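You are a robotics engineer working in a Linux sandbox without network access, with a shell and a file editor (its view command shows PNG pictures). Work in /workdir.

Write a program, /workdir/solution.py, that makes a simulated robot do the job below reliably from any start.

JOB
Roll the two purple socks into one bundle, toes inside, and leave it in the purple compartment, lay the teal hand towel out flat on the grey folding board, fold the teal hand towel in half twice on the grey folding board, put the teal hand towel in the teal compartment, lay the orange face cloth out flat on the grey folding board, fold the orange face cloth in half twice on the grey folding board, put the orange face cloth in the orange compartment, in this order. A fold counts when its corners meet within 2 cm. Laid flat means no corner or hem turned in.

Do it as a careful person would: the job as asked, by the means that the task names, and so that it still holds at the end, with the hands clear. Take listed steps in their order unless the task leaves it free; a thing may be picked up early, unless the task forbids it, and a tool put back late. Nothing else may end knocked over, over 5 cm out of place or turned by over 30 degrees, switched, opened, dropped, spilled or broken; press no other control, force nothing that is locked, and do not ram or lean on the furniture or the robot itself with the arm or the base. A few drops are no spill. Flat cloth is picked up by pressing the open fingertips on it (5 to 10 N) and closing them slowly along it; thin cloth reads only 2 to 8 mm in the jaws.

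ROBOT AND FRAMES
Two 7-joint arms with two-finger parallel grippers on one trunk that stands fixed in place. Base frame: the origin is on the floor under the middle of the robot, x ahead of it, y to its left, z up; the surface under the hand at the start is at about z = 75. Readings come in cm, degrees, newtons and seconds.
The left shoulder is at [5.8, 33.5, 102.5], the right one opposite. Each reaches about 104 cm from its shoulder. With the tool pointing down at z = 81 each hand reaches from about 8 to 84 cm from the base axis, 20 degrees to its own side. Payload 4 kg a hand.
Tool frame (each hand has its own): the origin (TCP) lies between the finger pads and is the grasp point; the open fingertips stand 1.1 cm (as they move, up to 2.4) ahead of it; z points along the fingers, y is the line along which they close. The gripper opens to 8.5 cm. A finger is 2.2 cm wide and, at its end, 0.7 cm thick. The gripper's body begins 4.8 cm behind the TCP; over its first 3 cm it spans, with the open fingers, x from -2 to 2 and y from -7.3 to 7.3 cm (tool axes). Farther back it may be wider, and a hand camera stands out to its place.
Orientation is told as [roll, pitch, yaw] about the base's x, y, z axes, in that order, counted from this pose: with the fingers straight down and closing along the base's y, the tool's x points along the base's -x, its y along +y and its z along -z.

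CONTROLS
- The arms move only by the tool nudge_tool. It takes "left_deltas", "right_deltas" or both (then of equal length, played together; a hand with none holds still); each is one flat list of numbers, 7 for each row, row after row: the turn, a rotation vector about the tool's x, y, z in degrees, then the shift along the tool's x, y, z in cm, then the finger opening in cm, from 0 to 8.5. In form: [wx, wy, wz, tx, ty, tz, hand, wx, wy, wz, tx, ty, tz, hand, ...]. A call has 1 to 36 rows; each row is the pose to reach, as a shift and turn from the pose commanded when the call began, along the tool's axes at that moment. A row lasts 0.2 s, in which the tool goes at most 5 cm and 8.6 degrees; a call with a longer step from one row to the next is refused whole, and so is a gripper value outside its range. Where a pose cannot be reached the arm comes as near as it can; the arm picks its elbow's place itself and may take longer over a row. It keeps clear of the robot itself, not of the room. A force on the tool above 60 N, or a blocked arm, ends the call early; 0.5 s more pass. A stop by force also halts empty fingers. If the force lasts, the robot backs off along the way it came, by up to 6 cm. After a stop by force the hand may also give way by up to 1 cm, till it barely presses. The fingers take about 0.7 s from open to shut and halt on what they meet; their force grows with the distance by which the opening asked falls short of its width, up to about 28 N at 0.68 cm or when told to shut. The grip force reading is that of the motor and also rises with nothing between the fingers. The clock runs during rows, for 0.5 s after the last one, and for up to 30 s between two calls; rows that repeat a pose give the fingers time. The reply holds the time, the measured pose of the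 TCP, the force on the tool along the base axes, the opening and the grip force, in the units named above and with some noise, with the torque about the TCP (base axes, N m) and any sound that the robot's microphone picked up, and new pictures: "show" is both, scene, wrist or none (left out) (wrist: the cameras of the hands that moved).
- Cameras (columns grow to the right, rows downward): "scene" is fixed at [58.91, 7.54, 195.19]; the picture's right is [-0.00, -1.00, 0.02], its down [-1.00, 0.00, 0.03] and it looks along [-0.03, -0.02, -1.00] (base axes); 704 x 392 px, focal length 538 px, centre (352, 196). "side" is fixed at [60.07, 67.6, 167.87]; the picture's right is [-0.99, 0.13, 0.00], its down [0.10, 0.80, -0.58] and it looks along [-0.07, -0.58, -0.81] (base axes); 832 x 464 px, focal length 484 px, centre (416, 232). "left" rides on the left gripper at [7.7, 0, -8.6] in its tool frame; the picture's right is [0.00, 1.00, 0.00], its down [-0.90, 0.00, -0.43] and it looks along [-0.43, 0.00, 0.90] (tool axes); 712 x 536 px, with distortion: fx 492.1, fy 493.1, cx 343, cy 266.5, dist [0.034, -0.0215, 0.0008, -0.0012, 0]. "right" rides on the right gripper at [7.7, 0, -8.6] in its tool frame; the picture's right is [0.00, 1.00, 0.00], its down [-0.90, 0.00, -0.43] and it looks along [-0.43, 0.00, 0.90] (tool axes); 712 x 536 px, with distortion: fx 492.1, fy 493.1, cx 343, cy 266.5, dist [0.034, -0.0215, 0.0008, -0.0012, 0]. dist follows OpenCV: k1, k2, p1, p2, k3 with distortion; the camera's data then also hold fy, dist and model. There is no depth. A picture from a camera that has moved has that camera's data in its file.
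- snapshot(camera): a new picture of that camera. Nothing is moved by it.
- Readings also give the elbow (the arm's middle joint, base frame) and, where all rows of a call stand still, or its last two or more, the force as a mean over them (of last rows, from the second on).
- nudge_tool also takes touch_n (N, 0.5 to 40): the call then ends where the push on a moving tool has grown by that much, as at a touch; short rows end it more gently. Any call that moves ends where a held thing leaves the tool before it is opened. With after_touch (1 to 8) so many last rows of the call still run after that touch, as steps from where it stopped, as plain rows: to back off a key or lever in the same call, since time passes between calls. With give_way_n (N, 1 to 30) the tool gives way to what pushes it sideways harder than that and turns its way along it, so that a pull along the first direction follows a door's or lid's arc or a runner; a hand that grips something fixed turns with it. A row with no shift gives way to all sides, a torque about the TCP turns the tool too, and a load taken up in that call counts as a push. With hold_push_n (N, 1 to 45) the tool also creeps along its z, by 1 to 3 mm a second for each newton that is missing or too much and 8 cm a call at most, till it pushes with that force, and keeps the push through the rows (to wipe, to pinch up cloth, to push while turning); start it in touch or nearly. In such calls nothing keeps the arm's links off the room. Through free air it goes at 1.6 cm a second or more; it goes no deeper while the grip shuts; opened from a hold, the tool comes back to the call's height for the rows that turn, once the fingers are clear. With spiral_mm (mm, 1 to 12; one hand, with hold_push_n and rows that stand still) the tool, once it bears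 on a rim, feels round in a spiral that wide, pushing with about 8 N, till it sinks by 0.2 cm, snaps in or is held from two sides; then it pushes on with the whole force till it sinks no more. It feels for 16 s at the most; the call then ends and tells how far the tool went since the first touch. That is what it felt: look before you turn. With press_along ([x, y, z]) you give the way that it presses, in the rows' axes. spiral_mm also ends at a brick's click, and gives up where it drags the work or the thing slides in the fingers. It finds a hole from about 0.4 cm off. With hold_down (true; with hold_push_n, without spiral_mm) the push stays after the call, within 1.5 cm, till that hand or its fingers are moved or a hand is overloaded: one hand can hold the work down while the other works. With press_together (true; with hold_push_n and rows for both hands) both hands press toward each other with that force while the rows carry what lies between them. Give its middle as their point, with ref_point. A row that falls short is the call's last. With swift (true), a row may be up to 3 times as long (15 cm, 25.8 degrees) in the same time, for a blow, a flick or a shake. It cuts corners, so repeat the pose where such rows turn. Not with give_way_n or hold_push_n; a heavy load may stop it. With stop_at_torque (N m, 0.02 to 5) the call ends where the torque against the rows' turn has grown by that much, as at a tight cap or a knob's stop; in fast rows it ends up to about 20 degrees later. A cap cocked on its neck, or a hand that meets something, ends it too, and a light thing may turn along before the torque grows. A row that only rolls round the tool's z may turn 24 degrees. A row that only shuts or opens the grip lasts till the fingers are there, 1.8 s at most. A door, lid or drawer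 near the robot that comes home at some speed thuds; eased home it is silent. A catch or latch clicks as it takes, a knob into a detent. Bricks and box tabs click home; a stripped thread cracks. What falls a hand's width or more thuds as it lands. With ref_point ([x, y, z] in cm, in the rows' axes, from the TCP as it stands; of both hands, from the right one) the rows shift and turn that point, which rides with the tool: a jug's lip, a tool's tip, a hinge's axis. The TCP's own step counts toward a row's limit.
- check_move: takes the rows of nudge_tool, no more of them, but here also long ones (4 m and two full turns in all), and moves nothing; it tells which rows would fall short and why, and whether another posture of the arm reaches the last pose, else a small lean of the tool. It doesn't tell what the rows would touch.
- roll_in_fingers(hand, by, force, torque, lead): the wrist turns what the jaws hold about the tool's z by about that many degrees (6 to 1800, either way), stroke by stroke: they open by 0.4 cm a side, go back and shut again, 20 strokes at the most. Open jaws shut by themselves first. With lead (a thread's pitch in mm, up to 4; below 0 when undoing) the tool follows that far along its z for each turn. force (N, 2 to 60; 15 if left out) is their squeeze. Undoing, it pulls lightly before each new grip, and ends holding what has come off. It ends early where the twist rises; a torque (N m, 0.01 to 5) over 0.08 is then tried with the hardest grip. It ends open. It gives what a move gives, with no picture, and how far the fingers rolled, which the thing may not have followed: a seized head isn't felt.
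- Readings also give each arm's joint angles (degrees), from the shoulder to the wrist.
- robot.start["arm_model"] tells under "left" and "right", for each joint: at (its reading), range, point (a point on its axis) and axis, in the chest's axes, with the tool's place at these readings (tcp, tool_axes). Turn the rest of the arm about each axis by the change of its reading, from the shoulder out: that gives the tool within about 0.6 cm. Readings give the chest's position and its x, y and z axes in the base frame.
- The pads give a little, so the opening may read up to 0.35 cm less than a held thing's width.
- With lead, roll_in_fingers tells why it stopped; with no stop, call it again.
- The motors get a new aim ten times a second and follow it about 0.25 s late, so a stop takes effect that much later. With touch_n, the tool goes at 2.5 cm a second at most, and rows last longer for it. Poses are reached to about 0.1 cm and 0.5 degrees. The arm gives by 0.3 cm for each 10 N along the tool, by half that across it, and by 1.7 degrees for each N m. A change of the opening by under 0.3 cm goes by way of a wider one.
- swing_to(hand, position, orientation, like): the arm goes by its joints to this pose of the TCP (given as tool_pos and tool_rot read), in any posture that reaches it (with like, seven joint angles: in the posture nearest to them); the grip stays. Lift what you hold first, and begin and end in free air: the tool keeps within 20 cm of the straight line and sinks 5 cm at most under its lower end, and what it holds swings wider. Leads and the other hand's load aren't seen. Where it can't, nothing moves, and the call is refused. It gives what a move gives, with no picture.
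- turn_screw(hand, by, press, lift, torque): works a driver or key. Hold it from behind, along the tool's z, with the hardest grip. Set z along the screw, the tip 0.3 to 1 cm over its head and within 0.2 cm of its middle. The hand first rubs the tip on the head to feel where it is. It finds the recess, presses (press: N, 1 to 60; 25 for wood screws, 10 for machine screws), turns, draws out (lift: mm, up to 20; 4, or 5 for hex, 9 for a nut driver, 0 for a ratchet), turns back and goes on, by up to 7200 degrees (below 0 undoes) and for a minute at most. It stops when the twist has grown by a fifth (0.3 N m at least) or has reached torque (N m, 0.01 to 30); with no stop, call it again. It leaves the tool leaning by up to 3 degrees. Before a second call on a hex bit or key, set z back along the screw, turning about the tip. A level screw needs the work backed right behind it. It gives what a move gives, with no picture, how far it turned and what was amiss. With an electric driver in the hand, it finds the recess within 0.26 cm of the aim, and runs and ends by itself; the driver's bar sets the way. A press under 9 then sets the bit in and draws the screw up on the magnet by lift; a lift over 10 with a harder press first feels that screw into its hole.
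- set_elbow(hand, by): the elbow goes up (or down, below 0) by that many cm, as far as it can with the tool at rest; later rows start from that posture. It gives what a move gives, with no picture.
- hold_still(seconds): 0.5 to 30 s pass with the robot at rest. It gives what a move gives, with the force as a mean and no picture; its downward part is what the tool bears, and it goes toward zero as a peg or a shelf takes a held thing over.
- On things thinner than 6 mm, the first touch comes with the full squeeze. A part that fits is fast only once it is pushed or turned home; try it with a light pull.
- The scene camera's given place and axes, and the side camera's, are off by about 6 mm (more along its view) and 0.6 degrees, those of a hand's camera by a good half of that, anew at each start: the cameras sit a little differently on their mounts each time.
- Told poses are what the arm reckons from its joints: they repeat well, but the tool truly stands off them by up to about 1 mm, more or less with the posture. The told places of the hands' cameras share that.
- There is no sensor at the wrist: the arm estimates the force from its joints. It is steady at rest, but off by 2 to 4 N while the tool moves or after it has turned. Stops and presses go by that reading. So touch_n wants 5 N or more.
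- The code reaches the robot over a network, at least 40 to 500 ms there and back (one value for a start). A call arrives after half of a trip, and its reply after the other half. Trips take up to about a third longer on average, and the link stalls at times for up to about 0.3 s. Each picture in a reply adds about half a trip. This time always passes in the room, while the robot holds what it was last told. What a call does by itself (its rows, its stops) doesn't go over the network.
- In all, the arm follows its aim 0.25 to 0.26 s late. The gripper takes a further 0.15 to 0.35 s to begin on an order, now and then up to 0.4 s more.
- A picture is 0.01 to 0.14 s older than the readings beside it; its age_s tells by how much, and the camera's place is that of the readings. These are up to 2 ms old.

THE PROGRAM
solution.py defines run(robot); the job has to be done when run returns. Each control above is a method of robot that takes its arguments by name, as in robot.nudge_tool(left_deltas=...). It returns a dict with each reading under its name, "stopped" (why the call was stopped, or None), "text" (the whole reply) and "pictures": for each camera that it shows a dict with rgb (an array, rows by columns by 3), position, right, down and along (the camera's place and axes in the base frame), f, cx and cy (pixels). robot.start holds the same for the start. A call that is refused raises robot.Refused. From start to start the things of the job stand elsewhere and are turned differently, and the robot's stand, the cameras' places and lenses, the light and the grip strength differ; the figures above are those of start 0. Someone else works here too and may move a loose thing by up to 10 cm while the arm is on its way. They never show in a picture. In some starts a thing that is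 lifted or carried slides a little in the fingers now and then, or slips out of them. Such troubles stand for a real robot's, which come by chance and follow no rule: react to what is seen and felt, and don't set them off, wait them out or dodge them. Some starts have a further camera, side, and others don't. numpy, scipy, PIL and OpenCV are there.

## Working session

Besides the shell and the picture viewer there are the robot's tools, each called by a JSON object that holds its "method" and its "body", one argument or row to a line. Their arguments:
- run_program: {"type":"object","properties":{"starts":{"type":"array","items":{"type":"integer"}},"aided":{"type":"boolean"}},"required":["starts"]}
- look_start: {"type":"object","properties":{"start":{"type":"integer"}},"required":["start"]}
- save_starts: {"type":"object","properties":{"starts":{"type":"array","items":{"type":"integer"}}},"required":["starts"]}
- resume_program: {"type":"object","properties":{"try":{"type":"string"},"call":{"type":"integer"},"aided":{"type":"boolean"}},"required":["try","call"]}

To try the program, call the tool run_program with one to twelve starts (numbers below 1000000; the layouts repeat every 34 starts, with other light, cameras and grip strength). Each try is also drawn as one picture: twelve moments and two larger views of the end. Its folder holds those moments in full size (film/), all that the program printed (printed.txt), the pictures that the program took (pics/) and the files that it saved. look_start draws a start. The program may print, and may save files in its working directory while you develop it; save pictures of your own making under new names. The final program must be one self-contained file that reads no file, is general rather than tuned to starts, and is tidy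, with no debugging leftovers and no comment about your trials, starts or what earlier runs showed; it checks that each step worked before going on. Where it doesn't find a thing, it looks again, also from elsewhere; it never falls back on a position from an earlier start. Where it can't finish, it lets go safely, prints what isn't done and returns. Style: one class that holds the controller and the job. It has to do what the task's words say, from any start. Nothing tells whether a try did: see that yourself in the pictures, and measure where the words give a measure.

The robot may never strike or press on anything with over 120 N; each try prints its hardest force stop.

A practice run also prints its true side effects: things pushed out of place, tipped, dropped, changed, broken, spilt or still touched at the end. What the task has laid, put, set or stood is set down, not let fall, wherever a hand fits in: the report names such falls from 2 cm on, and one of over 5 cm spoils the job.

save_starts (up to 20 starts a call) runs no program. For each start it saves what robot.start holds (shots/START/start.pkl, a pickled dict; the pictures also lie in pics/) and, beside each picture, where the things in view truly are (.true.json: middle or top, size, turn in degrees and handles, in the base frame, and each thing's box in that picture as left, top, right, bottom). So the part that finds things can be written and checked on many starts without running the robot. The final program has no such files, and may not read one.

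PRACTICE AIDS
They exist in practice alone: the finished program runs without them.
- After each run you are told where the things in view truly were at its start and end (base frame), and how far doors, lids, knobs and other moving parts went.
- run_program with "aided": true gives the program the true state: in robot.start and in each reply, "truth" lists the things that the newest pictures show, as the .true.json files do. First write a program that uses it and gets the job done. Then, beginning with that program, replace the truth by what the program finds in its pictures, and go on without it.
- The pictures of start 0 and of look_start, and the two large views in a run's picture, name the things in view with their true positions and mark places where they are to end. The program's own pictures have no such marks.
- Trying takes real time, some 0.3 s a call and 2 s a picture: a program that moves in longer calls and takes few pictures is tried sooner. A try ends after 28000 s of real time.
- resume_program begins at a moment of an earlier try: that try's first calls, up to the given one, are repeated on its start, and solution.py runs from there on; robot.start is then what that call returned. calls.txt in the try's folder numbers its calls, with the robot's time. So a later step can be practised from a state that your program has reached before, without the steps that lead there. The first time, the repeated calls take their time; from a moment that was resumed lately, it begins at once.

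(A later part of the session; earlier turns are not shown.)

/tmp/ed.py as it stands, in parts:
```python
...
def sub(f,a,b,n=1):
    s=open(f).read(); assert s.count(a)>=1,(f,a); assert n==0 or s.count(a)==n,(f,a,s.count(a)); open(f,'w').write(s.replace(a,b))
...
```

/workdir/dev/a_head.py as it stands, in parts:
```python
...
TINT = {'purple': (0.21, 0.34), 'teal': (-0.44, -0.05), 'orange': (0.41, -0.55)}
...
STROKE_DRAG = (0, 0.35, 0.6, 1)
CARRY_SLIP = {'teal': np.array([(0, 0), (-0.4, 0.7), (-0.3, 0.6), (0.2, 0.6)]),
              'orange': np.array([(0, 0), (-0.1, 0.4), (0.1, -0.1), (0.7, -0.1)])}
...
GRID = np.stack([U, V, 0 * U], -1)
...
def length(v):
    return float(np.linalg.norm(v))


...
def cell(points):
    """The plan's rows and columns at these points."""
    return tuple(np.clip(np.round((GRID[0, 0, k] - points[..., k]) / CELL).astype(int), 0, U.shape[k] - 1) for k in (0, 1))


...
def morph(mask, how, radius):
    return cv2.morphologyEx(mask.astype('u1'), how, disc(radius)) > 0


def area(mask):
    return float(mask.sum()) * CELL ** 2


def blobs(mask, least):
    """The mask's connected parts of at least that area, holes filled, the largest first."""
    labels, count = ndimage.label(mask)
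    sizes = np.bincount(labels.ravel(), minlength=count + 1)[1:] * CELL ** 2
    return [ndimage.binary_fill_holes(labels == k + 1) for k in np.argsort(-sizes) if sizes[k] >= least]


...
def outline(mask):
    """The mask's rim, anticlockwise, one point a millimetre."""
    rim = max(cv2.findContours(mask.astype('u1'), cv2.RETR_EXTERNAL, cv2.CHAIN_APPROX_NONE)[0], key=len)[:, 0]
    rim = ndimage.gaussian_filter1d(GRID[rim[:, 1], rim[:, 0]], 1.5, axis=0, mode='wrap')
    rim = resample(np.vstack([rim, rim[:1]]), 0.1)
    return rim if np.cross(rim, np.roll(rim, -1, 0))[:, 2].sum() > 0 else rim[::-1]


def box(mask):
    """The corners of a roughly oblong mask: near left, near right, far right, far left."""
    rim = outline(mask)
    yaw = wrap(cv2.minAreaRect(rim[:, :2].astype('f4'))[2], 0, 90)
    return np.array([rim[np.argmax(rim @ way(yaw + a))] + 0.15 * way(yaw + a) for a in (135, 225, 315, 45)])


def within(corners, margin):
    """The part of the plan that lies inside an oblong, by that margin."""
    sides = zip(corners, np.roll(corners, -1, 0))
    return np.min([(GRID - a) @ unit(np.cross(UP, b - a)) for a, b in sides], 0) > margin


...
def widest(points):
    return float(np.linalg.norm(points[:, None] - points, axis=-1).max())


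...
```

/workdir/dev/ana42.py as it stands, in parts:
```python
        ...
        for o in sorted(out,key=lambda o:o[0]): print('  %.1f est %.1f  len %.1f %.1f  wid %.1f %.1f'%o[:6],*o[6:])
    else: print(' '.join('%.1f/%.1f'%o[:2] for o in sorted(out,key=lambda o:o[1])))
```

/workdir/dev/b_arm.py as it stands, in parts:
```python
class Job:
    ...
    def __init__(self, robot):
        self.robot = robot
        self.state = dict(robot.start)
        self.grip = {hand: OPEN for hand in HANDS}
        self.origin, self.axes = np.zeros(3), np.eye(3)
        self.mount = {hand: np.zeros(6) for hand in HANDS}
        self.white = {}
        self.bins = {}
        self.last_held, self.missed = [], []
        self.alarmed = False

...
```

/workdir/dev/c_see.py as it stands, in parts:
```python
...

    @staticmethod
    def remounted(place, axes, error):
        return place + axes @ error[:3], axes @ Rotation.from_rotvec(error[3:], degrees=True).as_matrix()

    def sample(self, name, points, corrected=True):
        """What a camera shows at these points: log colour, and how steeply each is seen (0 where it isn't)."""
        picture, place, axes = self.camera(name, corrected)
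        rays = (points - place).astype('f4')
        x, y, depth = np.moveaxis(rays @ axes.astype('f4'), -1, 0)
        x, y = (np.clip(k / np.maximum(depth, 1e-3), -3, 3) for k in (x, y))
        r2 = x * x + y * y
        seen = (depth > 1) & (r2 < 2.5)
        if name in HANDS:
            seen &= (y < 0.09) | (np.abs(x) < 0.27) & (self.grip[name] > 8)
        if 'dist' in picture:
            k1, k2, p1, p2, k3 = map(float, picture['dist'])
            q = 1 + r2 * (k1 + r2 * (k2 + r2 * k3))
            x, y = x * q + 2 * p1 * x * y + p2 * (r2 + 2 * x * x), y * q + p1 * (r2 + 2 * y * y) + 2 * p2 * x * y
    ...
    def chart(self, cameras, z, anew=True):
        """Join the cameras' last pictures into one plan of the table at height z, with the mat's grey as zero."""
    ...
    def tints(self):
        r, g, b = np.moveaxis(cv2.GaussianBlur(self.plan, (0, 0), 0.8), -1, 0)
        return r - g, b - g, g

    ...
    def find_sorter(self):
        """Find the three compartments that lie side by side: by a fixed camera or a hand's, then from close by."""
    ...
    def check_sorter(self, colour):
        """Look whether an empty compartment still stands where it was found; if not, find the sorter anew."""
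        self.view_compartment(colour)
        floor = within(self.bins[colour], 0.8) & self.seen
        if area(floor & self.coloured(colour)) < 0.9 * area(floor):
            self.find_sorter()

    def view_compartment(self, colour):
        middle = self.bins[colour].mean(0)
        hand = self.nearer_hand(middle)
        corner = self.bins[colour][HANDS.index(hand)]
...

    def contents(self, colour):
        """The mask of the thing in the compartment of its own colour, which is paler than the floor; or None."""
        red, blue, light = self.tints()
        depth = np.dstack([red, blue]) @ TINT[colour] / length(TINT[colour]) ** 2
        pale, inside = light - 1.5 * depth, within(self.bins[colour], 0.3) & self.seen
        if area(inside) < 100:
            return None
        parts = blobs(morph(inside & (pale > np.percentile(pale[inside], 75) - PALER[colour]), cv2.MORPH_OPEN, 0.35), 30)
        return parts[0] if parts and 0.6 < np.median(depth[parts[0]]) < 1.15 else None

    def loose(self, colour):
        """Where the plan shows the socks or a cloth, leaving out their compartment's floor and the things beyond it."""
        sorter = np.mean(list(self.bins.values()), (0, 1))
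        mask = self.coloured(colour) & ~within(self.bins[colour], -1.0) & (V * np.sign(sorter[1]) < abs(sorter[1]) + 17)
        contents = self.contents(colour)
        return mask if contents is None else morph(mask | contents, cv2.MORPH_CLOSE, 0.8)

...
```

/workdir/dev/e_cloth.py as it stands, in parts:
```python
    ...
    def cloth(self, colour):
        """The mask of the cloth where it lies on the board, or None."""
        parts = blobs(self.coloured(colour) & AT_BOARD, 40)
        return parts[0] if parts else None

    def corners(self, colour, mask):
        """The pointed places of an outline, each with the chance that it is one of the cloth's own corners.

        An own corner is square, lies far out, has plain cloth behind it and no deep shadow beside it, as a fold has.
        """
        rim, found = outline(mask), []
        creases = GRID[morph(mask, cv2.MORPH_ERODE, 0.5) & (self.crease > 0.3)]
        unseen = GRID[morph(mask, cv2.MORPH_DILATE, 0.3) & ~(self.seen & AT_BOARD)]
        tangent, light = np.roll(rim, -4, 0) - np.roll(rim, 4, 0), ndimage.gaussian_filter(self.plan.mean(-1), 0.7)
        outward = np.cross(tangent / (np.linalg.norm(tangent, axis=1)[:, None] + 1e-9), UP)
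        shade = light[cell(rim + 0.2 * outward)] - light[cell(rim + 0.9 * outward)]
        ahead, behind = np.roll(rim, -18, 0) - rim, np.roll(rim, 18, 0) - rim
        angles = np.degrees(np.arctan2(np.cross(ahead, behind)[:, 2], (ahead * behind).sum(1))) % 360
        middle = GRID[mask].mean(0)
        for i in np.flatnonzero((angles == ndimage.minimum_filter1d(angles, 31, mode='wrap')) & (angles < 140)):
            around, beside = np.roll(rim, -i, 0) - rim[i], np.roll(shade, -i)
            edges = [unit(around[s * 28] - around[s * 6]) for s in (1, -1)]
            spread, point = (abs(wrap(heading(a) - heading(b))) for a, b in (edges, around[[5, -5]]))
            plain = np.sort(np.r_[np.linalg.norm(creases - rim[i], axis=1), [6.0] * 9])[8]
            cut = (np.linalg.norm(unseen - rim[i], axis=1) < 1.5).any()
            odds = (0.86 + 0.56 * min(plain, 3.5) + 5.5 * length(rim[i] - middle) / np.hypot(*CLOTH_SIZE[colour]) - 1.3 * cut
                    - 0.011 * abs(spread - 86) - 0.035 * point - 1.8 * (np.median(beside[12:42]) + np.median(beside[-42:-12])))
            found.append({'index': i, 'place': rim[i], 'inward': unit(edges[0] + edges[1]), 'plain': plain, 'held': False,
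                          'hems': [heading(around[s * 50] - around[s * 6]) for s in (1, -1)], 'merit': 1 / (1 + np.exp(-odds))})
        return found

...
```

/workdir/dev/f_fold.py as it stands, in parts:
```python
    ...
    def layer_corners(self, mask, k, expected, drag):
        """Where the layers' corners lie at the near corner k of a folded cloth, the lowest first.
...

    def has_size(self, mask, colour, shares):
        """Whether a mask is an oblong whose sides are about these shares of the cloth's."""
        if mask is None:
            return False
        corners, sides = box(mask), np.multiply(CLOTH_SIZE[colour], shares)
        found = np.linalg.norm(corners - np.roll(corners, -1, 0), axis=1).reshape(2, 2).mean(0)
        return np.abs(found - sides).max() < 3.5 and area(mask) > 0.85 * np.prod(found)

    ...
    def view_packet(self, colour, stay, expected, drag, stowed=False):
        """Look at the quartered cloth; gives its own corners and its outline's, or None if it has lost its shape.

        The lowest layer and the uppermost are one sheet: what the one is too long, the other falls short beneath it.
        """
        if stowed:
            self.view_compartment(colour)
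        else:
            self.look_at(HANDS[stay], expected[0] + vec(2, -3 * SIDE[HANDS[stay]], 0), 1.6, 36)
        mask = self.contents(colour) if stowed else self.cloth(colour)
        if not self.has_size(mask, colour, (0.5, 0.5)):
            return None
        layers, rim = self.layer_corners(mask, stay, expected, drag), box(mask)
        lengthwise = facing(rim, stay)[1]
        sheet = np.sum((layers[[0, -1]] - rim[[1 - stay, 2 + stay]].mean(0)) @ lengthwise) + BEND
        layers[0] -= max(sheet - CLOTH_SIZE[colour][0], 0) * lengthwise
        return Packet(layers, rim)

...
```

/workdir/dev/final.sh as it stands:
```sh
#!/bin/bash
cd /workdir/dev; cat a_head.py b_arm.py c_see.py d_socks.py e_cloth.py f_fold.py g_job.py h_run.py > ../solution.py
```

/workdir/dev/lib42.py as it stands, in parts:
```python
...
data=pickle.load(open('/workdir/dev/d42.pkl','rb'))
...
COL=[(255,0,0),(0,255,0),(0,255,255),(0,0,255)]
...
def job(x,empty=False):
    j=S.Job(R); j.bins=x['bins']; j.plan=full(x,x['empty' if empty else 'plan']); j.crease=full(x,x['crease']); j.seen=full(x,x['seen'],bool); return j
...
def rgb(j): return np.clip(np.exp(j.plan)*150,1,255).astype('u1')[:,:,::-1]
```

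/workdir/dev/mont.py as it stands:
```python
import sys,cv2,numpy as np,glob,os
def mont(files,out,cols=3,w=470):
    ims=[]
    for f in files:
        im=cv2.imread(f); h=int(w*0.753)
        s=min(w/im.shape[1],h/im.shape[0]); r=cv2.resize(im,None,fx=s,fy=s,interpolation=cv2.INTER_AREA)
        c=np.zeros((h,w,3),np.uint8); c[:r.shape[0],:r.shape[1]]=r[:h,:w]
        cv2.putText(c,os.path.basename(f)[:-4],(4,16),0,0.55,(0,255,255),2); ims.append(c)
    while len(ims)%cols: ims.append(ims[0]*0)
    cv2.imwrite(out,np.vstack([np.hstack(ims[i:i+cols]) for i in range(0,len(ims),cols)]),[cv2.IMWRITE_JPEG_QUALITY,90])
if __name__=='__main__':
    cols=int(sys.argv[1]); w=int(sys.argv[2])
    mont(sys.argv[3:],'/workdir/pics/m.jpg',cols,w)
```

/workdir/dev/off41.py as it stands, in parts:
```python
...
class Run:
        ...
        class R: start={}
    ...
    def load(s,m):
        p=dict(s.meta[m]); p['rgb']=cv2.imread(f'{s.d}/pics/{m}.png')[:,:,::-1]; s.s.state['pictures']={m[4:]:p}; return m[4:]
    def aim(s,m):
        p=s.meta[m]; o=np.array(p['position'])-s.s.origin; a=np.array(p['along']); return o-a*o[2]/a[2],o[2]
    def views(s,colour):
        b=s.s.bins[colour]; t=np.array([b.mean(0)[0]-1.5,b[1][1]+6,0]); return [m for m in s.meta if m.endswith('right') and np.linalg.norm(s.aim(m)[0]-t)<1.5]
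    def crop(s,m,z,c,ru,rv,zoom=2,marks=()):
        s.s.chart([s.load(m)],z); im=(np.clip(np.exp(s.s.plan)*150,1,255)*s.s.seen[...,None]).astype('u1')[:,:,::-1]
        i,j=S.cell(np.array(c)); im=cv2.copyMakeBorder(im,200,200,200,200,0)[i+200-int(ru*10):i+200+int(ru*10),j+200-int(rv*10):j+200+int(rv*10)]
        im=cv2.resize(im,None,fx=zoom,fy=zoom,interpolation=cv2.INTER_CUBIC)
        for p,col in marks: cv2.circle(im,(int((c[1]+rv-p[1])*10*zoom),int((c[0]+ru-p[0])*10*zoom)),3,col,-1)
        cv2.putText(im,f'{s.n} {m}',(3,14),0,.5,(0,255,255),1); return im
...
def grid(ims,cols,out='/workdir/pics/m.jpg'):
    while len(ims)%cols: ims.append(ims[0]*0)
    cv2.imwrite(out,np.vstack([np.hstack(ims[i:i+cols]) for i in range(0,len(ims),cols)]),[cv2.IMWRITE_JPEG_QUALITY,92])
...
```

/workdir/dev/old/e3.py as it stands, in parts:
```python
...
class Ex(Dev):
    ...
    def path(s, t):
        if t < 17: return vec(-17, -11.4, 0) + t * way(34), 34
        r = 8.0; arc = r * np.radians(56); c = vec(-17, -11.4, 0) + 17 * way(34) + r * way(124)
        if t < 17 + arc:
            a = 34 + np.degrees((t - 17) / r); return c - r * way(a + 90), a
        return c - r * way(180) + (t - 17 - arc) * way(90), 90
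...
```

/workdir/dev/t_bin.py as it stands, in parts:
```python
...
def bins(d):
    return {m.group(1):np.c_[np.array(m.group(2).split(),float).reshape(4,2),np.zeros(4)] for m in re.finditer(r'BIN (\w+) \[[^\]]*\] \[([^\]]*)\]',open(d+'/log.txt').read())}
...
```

View /workdir/pics/m.jpg

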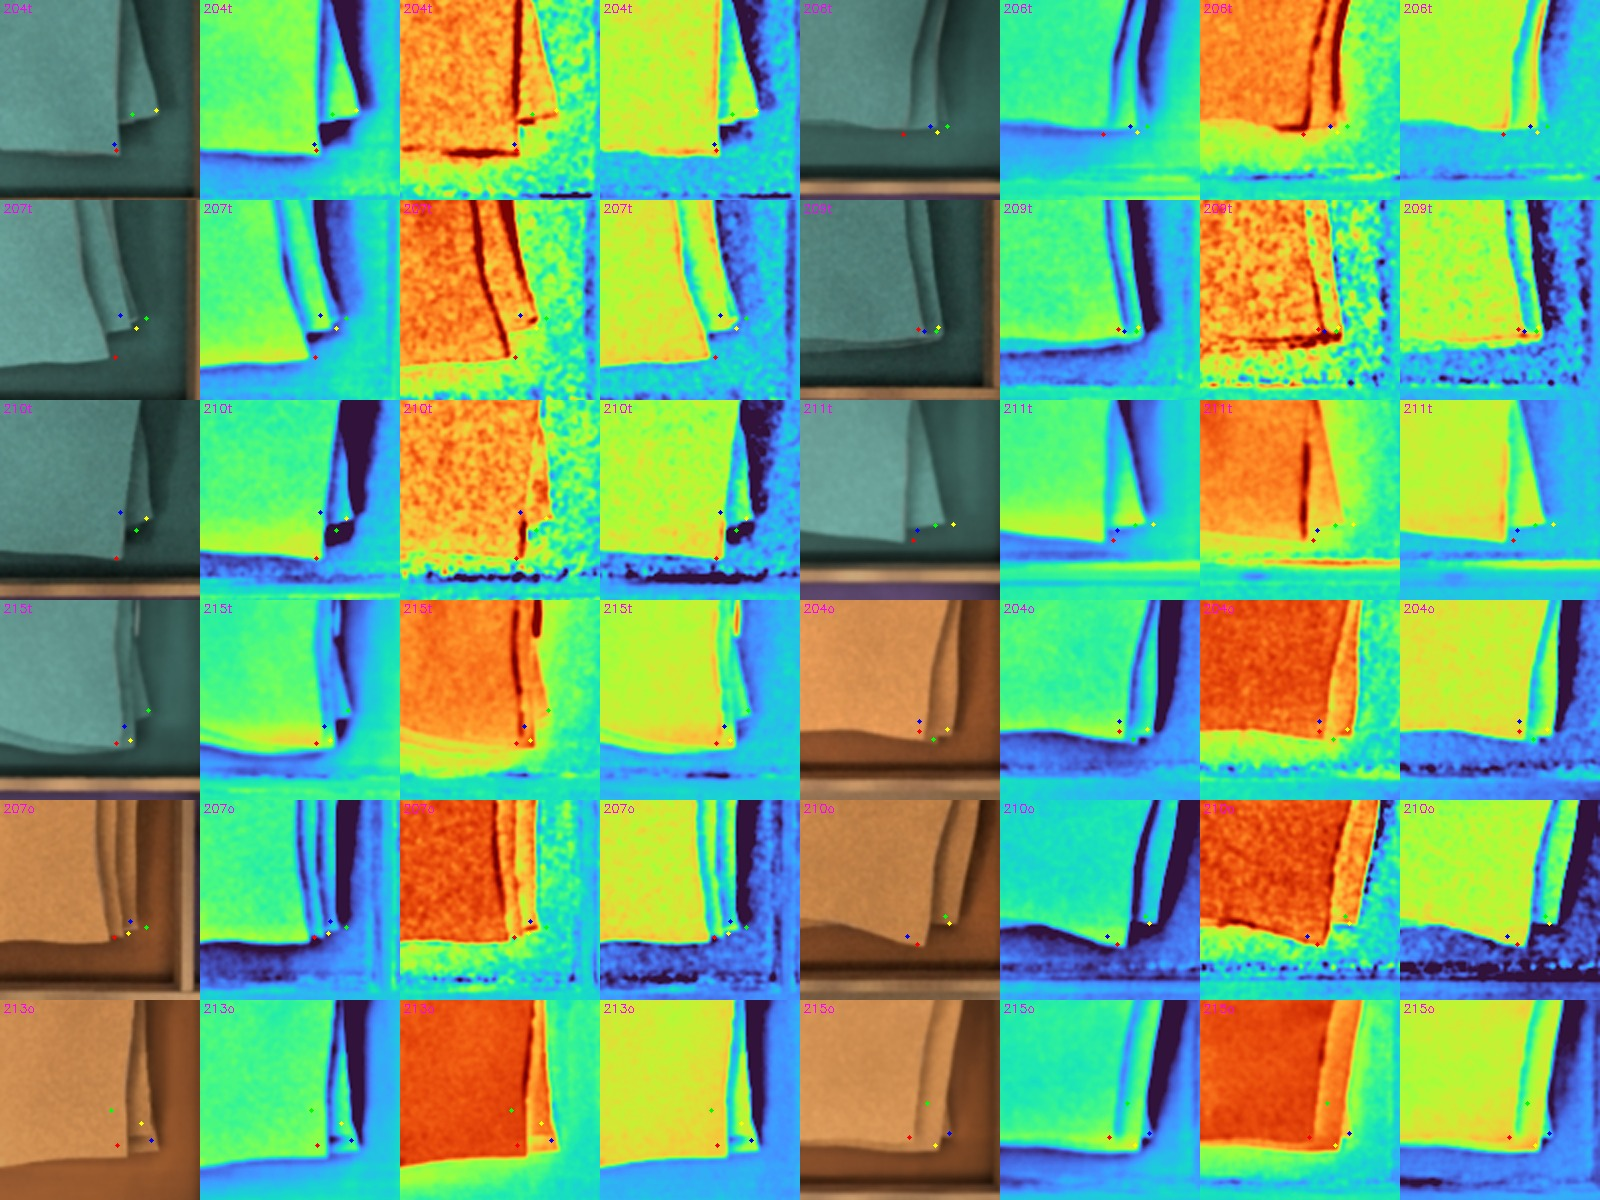

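```bash
cd /workdir/dev; cat > v43.py <<'E'
from off41 import *
import re
ims=[]; oims=[]
def packet_crop(r,m,colour,stowed):
    j=r.s; j.chart([r.load(m)],0.8 if stowed else 1.6); mask=j.contents(colour) if stowed else j.cloth(colour)
    if mask is None or not j.has_size(mask,colour,(.5,.5)): return None
    k=S.box(mask)[1]; return r.crop(m,0.8 if stowed else 1.6,k+[2,1.5+.5*(not stowed),0],4.5,4.5,2)
for n in D:
    r=Run(n); T=r.views('teal'); R=[m for m in r.meta if m.endswith('right')]
    e=[t for i,t in enumerate(T) if R[R.index(t)+1] not in T and i+1<len(T) and int(T[i+1][:3])-int(t[:3])>8 and int(T[i+1][:3])-int(t[:3])<40][-1]
    first=T[T.index(e)+1]; before=[m for m in R[R.index(e)+1:R.index(first)] if r.aim(m)[1]>30][-1]
    ims+=[packet_crop(r,before,'teal',False),packet_crop(r,first,'teal',True)]
    if n in(204,209,210,211,214):
        for m in R[R.index(T[-1])+1:]:
            a,h=r.aim(m)
            if abs(h-37.0)<2.5 and a[0]<-6 and -16<a[1]<-3 and m[:3]+'_left' in r.meta and r.aim(m[:3]+'_left')[0][1]>25:
                c=packet_crop(r,m,'orange',False)
                if c is not None: oims.append(c)
ims=[i if i is not None else np.zeros((180,180,3),'u1') for i in ims]
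ims+=[ims[0]*0]*(-len(ims)%8); print(len(oims)); grid(ims+oims[:40],8)
E
python3 v43.py
```

```text
54
```

View /workdir/pics/m.jpg

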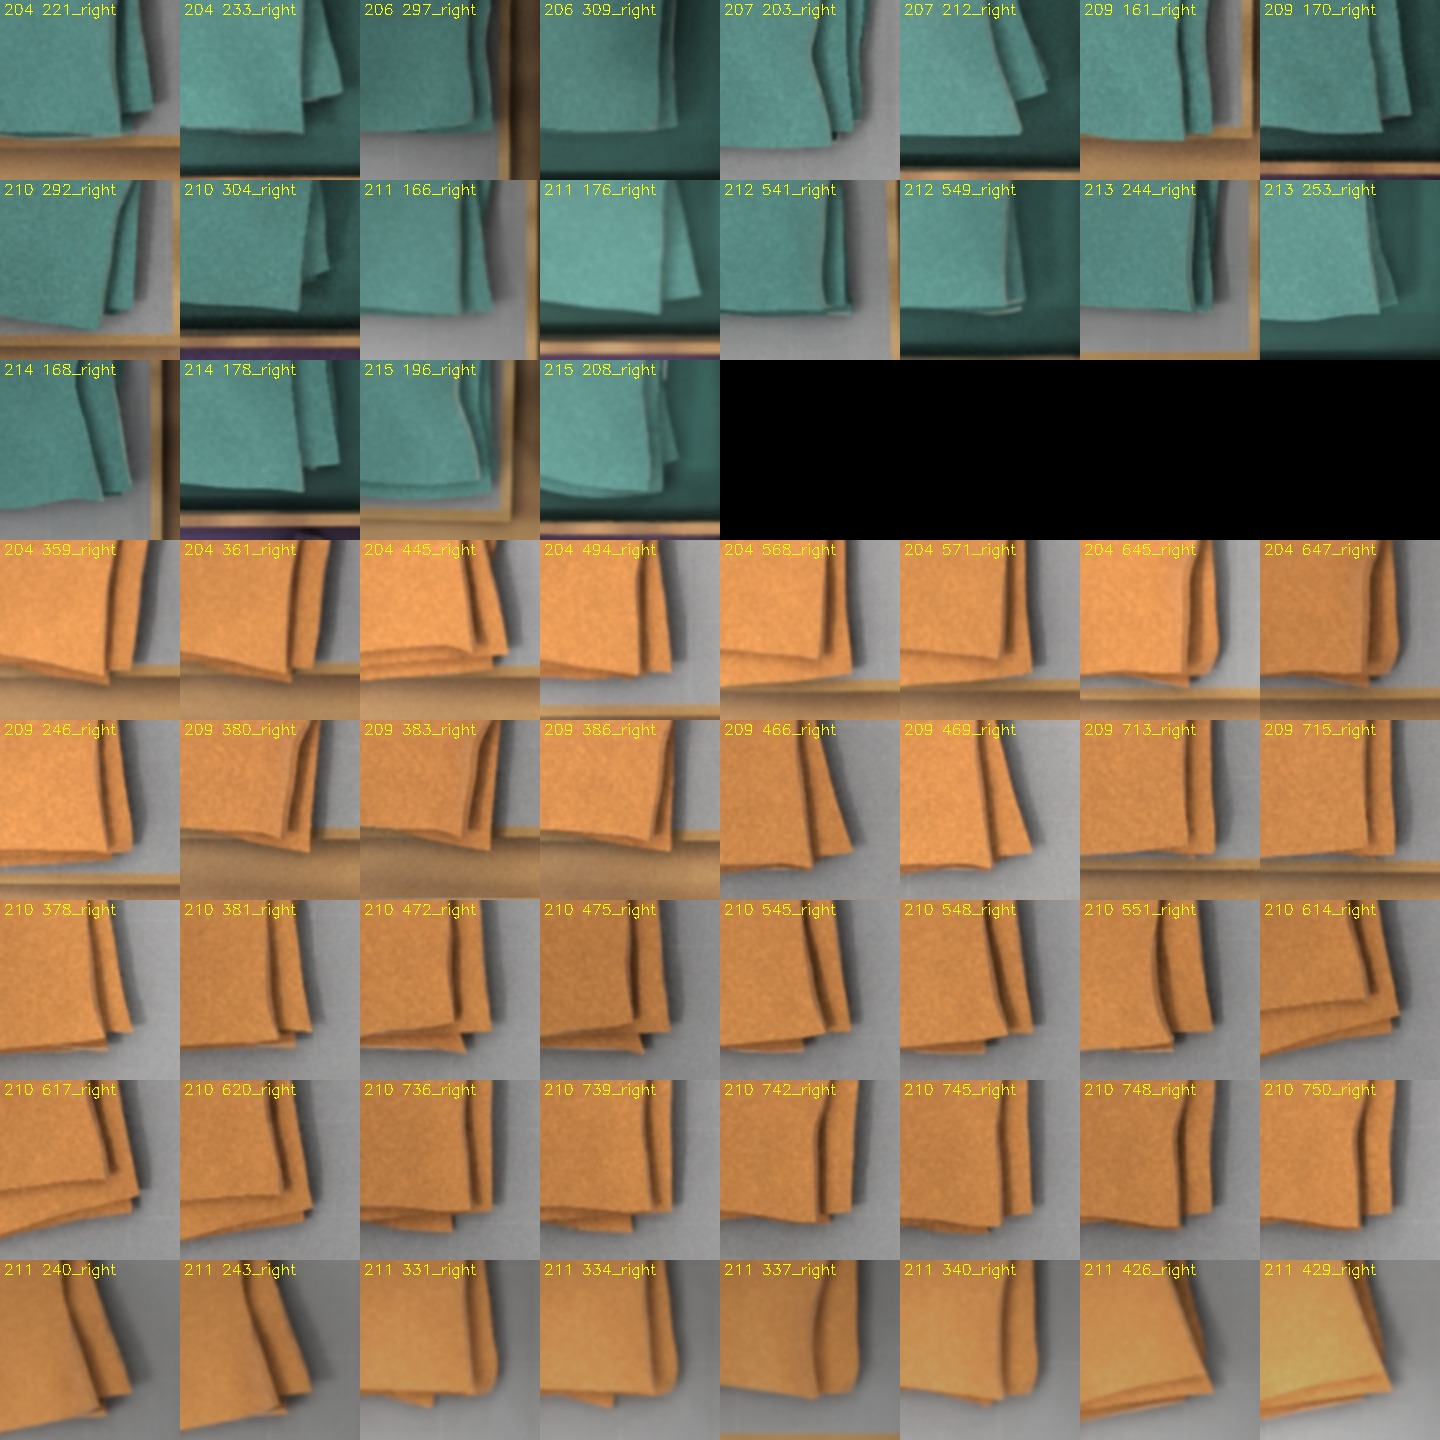

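```bash
cd /workdir/dev; cat > v44.py <<'E'
import glob,cv2,numpy as np,os,json
from mont import mont
F=sorted(glob.glob('../runs/041_start205/pics/*_right.png')); out=[]
for f in F:
    j=json.load(open(f[:-3]+'json'))
    if j['position'][2]<108: continue
    im=np.log(cv2.imread(f,cv2.IMREAD_REDUCED_COLOR_4).astype('f4')+4); t=(im[...,2]-im[...,1]<-.25)&(im[...,0]-im[...,1]>-.25)
    out.append((os.path.basename(f)[:3],t[100:,:55].mean(),t[100:,123:].mean(),t.mean()))
print(' '.join('%s:%.2f/%.2f'%o[:3] for o in out[4:30]))
k=[o[0] for o in out if o[3]>.3 and o[0]>'090'][0]; i=[os.path.basename(f)[:3] for f in F].index(k); mont(F[i-3:i+4]+F[i+20:i+21],'/workdir/pics/m.jpg',4,330)
E
python3 v44.py
```

```text
021:0.00/0.08 031:0.00/0.08 032:0.00/0.35 040:0.00/0.35 048:0.00/0.35 056:0.00/0.33 064:0.00/0.34 072:0.00/0.35 080:0.00/0.35 081:0.00/0.09 085:0.00/0.09 086:0.00/0.00 094:0.00/0.08 095:0.00/0.08 096:0.00/0.36 098:0.00/0.35 108:0.00/0.08 118:0.00/0.08 129:0.25/0.08 134:0.26/0.08 145:0.36/0.08 154:0.40/0.08 163:0.34/0.08 172:0.39/0.08 181:0.41/0.08 189:0.40/0.08
```

View /workdir/pics/m.jpg

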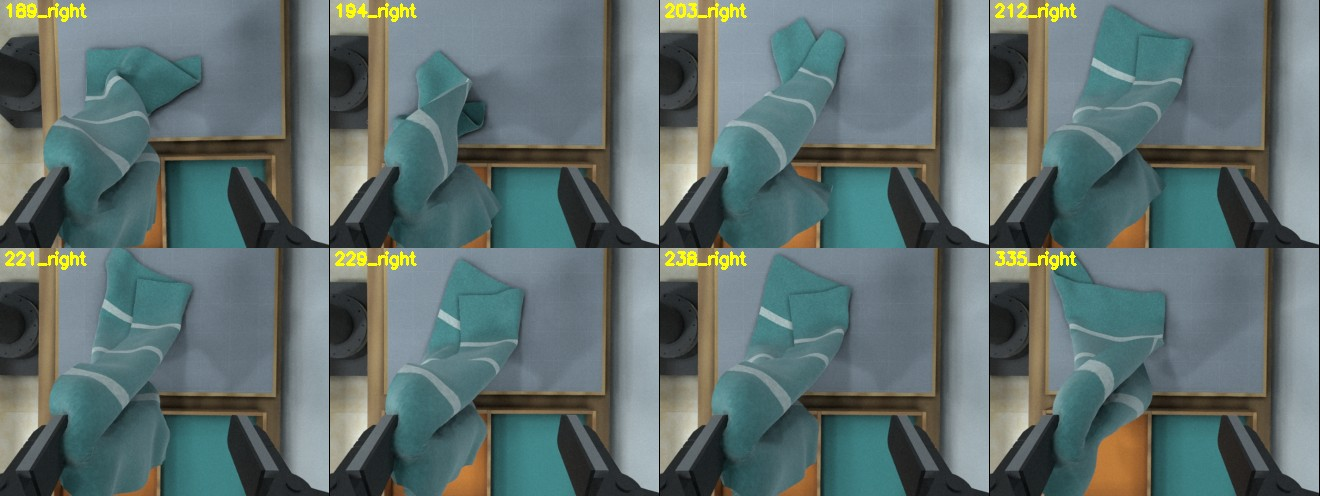

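```bash
cd /workdir/dev; cp ?_*.py old/v17/ ; cat > /tmp/ed3.py <<'E'
exec(open('/tmp/ed.py').read().split("for f in ('e_cloth")[0])
def swap(f,start,end,new):
    s=open(f).read(); i=s.index(start); j=s.index(end,i); open(f,'w').write(s[:i]+new+s[j:])
sub('a_head.py','def box(mask):','''def pointed(rim, span, bluntest):
    """The indices at which an outline has a corner; its sides are taken over span points."""
    ahead, behind = np.roll(rim, -span, 0) - rim, np.roll(rim, span, 0) - rim
    angles = np.degrees(np.arctan2(np.cross(ahead, behind)[:, 2], (ahead * behind).sum(1))) % 360
    return np.flatnonzero((angles == ndimage.minimum_filter1d(angles, 2 * span - 5, mode='wrap')) & (angles < bluntest))


def box(mask):''')
swap('e_cloth.py','        ahead, behind = np.roll(rim, -18','        middle = GRID[mask].mean(0)','')
sub('e_cloth.py',"np.flatnonzero((angles == ndimage.minimum_filter1d(angles, 31, mode='wrap')) & (angles < 140))","pointed(rim, 18, 140)")
sub('b_arm.py',"        self.bins = {}\n","        self.bins, self.bare = {}, None\n")
sub('c_see.py',"""            self.find_sorter()

    def view_compartment""","""            self.find_sorter()
            self.view_compartment(colour)
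        self.bare = self.paleness(colour, 2.0)[0]

    def view_compartment""")
swap('c_see.py','    def contents(self, colour):','        if area(inside) < 100:','''    def paleness(self, colour, weight):
        """How pale the plan is, with that weight on its lack of colour; and how deep the colour is, 1 for the thing itself."""
        red, blue, light = self.tints()
        depth = np.dstack([red, blue]) @ TINT[colour] / length(TINT[colour]) ** 2
        return light - weight * depth, depth

    def contents(self, colour):
        """The mask of the thing in the compartment of its own colour, which is paler than the floor; or None."""
        (pale, depth), inside = self.paleness(colour, 1.5), within(self.bins[colour], 0.3) & self.seen
''')
sub('c_see.py','    def loose(self, colour):','''    def stowed_layers(self, colour):
        """The mask of a stowed cloth with its shaded lower layers: all that is paler than the bare floor was; or None."""
        top = self.contents(colour)
        if top is None:
            return None
        change = self.paleness(colour, 2.0)[0] - self.bare
        near = morph(top, cv2.MORPH_DILATE, 3.5) & within(self.bins[colour], 0.5) & self.seen
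        layers = morph(top | near & (change > 0.4 * np.median(change[top])), cv2.MORPH_OPEN, 0.1)
        return blobs(morph(morph(layers, cv2.MORPH_CLOSE, 0.25), cv2.MORPH_OPEN, 0.2), 30)[0]

    def loose(self, colour):''')
sub('f_fold.py',"mask = self.contents(colour) if stowed","mask = self.stowed_layers(colour) if stowed")
sub('f_fold.py',"""        layers, rim = self.layer_corners(mask, stay, expected, drag), box(mask)
""","""        layers, rim = self.match_steps(mask, self.layer_corners(mask, stay, expected, drag)), box(mask)
""")
sub('f_fold.py','    def has_size(self','''    @staticmethod
    def match_steps(mask, layers):
        """Move the lower layers' corners onto the outline's corners where those stand out; hidden ones follow in part."""
        rim, layers, hidden, shifts = outline(mask), layers.copy(), [0, 1, 2], []
        steps = [p for p in rim[pointed(rim, 6, 128)] if 0.8 < length(p - layers[-1]) < 4.2]
        for step in sorted(steps, key=lambda p: -length(p - layers[-1]))[:2]:
            k = min(hidden, key=lambda k: length(step - layers[k]) - 0.15 * k)
            hidden.remove(k)
            shifts.append(step - layers[k])
            layers[k] = step
        for k in hidden:
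            layers[k] += 0.4 * np.mean(shifts, 0) if shifts else 0
            if not mask[cell(layers[k])]:
                layers[k] = rim[np.argmin(np.linalg.norm(rim - layers[k], axis=1))]
        return layers

    def has_size(self''')
sub('a_head.py',"[(0, 0), (-0.4, 0.7), (-0.3, 0.6), (0.2, 0.6)]","[(0, 0), (-0.3, 0.6), (-0.2, 0.5), (0.45, 0.4)]")
E
python3 /tmp/ed3.py; sh final.sh; cat > t42.py <<'E'
from lib42 import *
F=np.array([[-1,0,0],[0,-1,0.]]); g=lambda c:S.widest(c*[1,1,0]); ims=[]; out={}
for i,x in enumerate(data):
    if not x['stowed'] and len(sys.argv)<2: continue
    j=job(x); c=x['colour']; j.view_compartment=j.look_at=lambda *a:None
    if x['stowed']:
        j.bare=job(x,True).paleness(c,2.0)[0]
        if x['est'] is None: prior,drag=np.array([(0,0),(0,.5),(0,1.1),(.2,-.3)])@F+S.CARRY_SLIP[c]@F,(1,1,1,1)
        else:
            p=data[x['prev']]; prior,drag=(p.get('new',p['est']),S.STROKE_DRAG) if p['stowed'] else (p.get('new',p['est'])+S.CARRY_SLIP[c]@F,(1,1,1,1))
    else: prior,drag=x['est'],(0,0,1,1)
    k=j.view_packet(c,1,prior,drag,x['stowed'])
    if k is None: print('none',x['name']); continue
    x['new']=k.layers; out.setdefault((c,x['stowed']),[]).append((g(k.layers),g(x['true']),x['name'],x.get('stow') or '',(k.layers-k.layers[3]-x['true']+x['true'][3])[:3,:2].ravel()))
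    if x['stowed'] and (abs(g(k.layers)-g(x['true']))>.45 or i<20):
        im,P=crop(x,rgb(j),4,2,1)
        for p in S.outline(j.stowed_layers(c))[::2]: cv2.circle(im,P(p),0,(255,255,255),-1)
        for p,col in zip(k.layers,COL): cv2.drawMarker(im,P(p),col,0,8,1)
        cv2.putText(im,'%.1f/%.1f'%(g(k.layers),g(x['true'])),(3,26),0,.4,(255,255,255),1); ims.append(im)
for k,v in out.items():
    v.sort(key=lambda a:a[0]); print(k,'r %.2f'%np.corrcoef([a[:2] for a in v],rowvar=False)[0,1],'bias',np.mean([a[4] for a in v],0).round(2),'sd',np.std([a[4] for a in v],0).round(2)); print(' ',' '.join('%.1f/%.1f%s'%(a[0],a[1],a[3][:1]*k[1]) for a in v))
grid(ims[:40],8)
E
time python3 t42.py all
```

```text
('teal', True) r 0.40 bias [-0.2   0.66  0.59 -0.18  0.22  0.16] sd [0.93 1.04 1.14 0.65 0.82 0.46]
  0.9/1.2c 1.1/1.0 1.2/1.8c 1.5/1.4m 1.5/1.4m 1.6/1.3c 1.6/1.4m 1.6/1.3c 1.7/1.7 1.9/2.1c 2.0/2.6c 2.1/2.2 2.2/1.4m 2.3/2.5 2.3/1.3c 2.3/2.3 2.3/2.2 2.4/0.8m 2.5/2.5 2.5/2.3m 2.6/1.6m 2.6/3.1m 2.7/3.5c 2.8/1.0 2.8/2.7m 2.8/2.0m 2.9/1.9c 2.9/1.7m 3.0/2.6m 3.0/2.7m 3.0/2.9m 3.1/2.3c 3.4/3.4c 3.6/1.7m 3.6/1.4c 4.3/2.0m 4.3/2.5m 4.4/1.7m 5.1/2.3 6.6/2.8
('orange', True) r 0.50 bias [0.28 0.34 0.11 0.04 0.   0.02] sd [0.49 0.66 0.67 0.51 0.45 0.4 ]
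  1.1/1.7 1.3/2.1 1.4/1.3 1.4/1.8 1.4/1.6 1.4/1.3 1.5/1.3c 1.5/1.5c 1.5/1.5 1.6/2.5 1.6/1.8c 1.7/2.0 1.7/2.8m 2.0/1.9c 2.0/1.7c 2.0/2.0m 2.0/2.2 2.5/2.6m
('teal', False) r 0.91 bias [0.09 0.37 0.5  0.09 0.2  0.23] sd [0.33 0.23 0.44 0.47 0.48 0.42]
  0.8/1.1 0.9/1.1 0.9/1.0 0.9/1.1 0.9/1.0 1.0/1.1 1.0/1.0 1.0/0.7 1.0/0.7 1.1/1.2 1.1/1.2 1.1/0.9 1.1/1.2 1.1/1.2 1.1/1.2 1.1/1.2 1.1/1.2 1.1/1.4 1.1/1.4 1.2/1.1 1.2/1.0 1.2/1.4 1.2/0.9 1.3/1.4 1.3/1.0 1.3/1.0 1.3/1.0 1.3/0.7 1.4/1.4 1.4/1.2 1.4/1.5 1.4/1.5 1.5/1.6 1.5/1.7 1.6/1.6 1.6/1.8 1.6/1.5 1.6/1.8 1.7/1.5 1.7/1.6 1.7/2.0 1.8/1.9 1.8/1.9 1.8/2.0 1.8/1.9 1.9/1.7 1.9/1.7 2.0/1.9 2.0/2.4 2.0/1.9 2.0/2.2 2.1/2.2 2.1/1.9 2.2/1.5 2.2/2.4 2.2/2.4 2.4/1.3 2.4/2.3 2.5/2.1 2.5/2.5 2.5/2.6 2.5/2.5 2.6/2.7 2.6/2.9 2.6/2.7 3.6/3.5
('orange', False) r 0.88 bias [-0.07  0.33 -0.01 -0.08  0.55  0.17] sd [0.27 0.38 0.77 0.4  1.04 0.34]
  1.1/1.7 1.2/1.7 1.3/1.5 1.3/1.5 1.4/1.5 1.4/1.5 1.5/1.6 1.5/1.6 1.6/1.7 1.6/1.5 1.6/1.7 1.6/1.4 1.7/1.4 1.7/1.5 1.7/1.9 1.8/1.4 1.8/1.4 1.9/1.5 2.1/1.6 2.9/2.6 3.0/3.2 3.5/3.9
real	0m45.060s
user	0m42.967s
sys	0m2.397s
```

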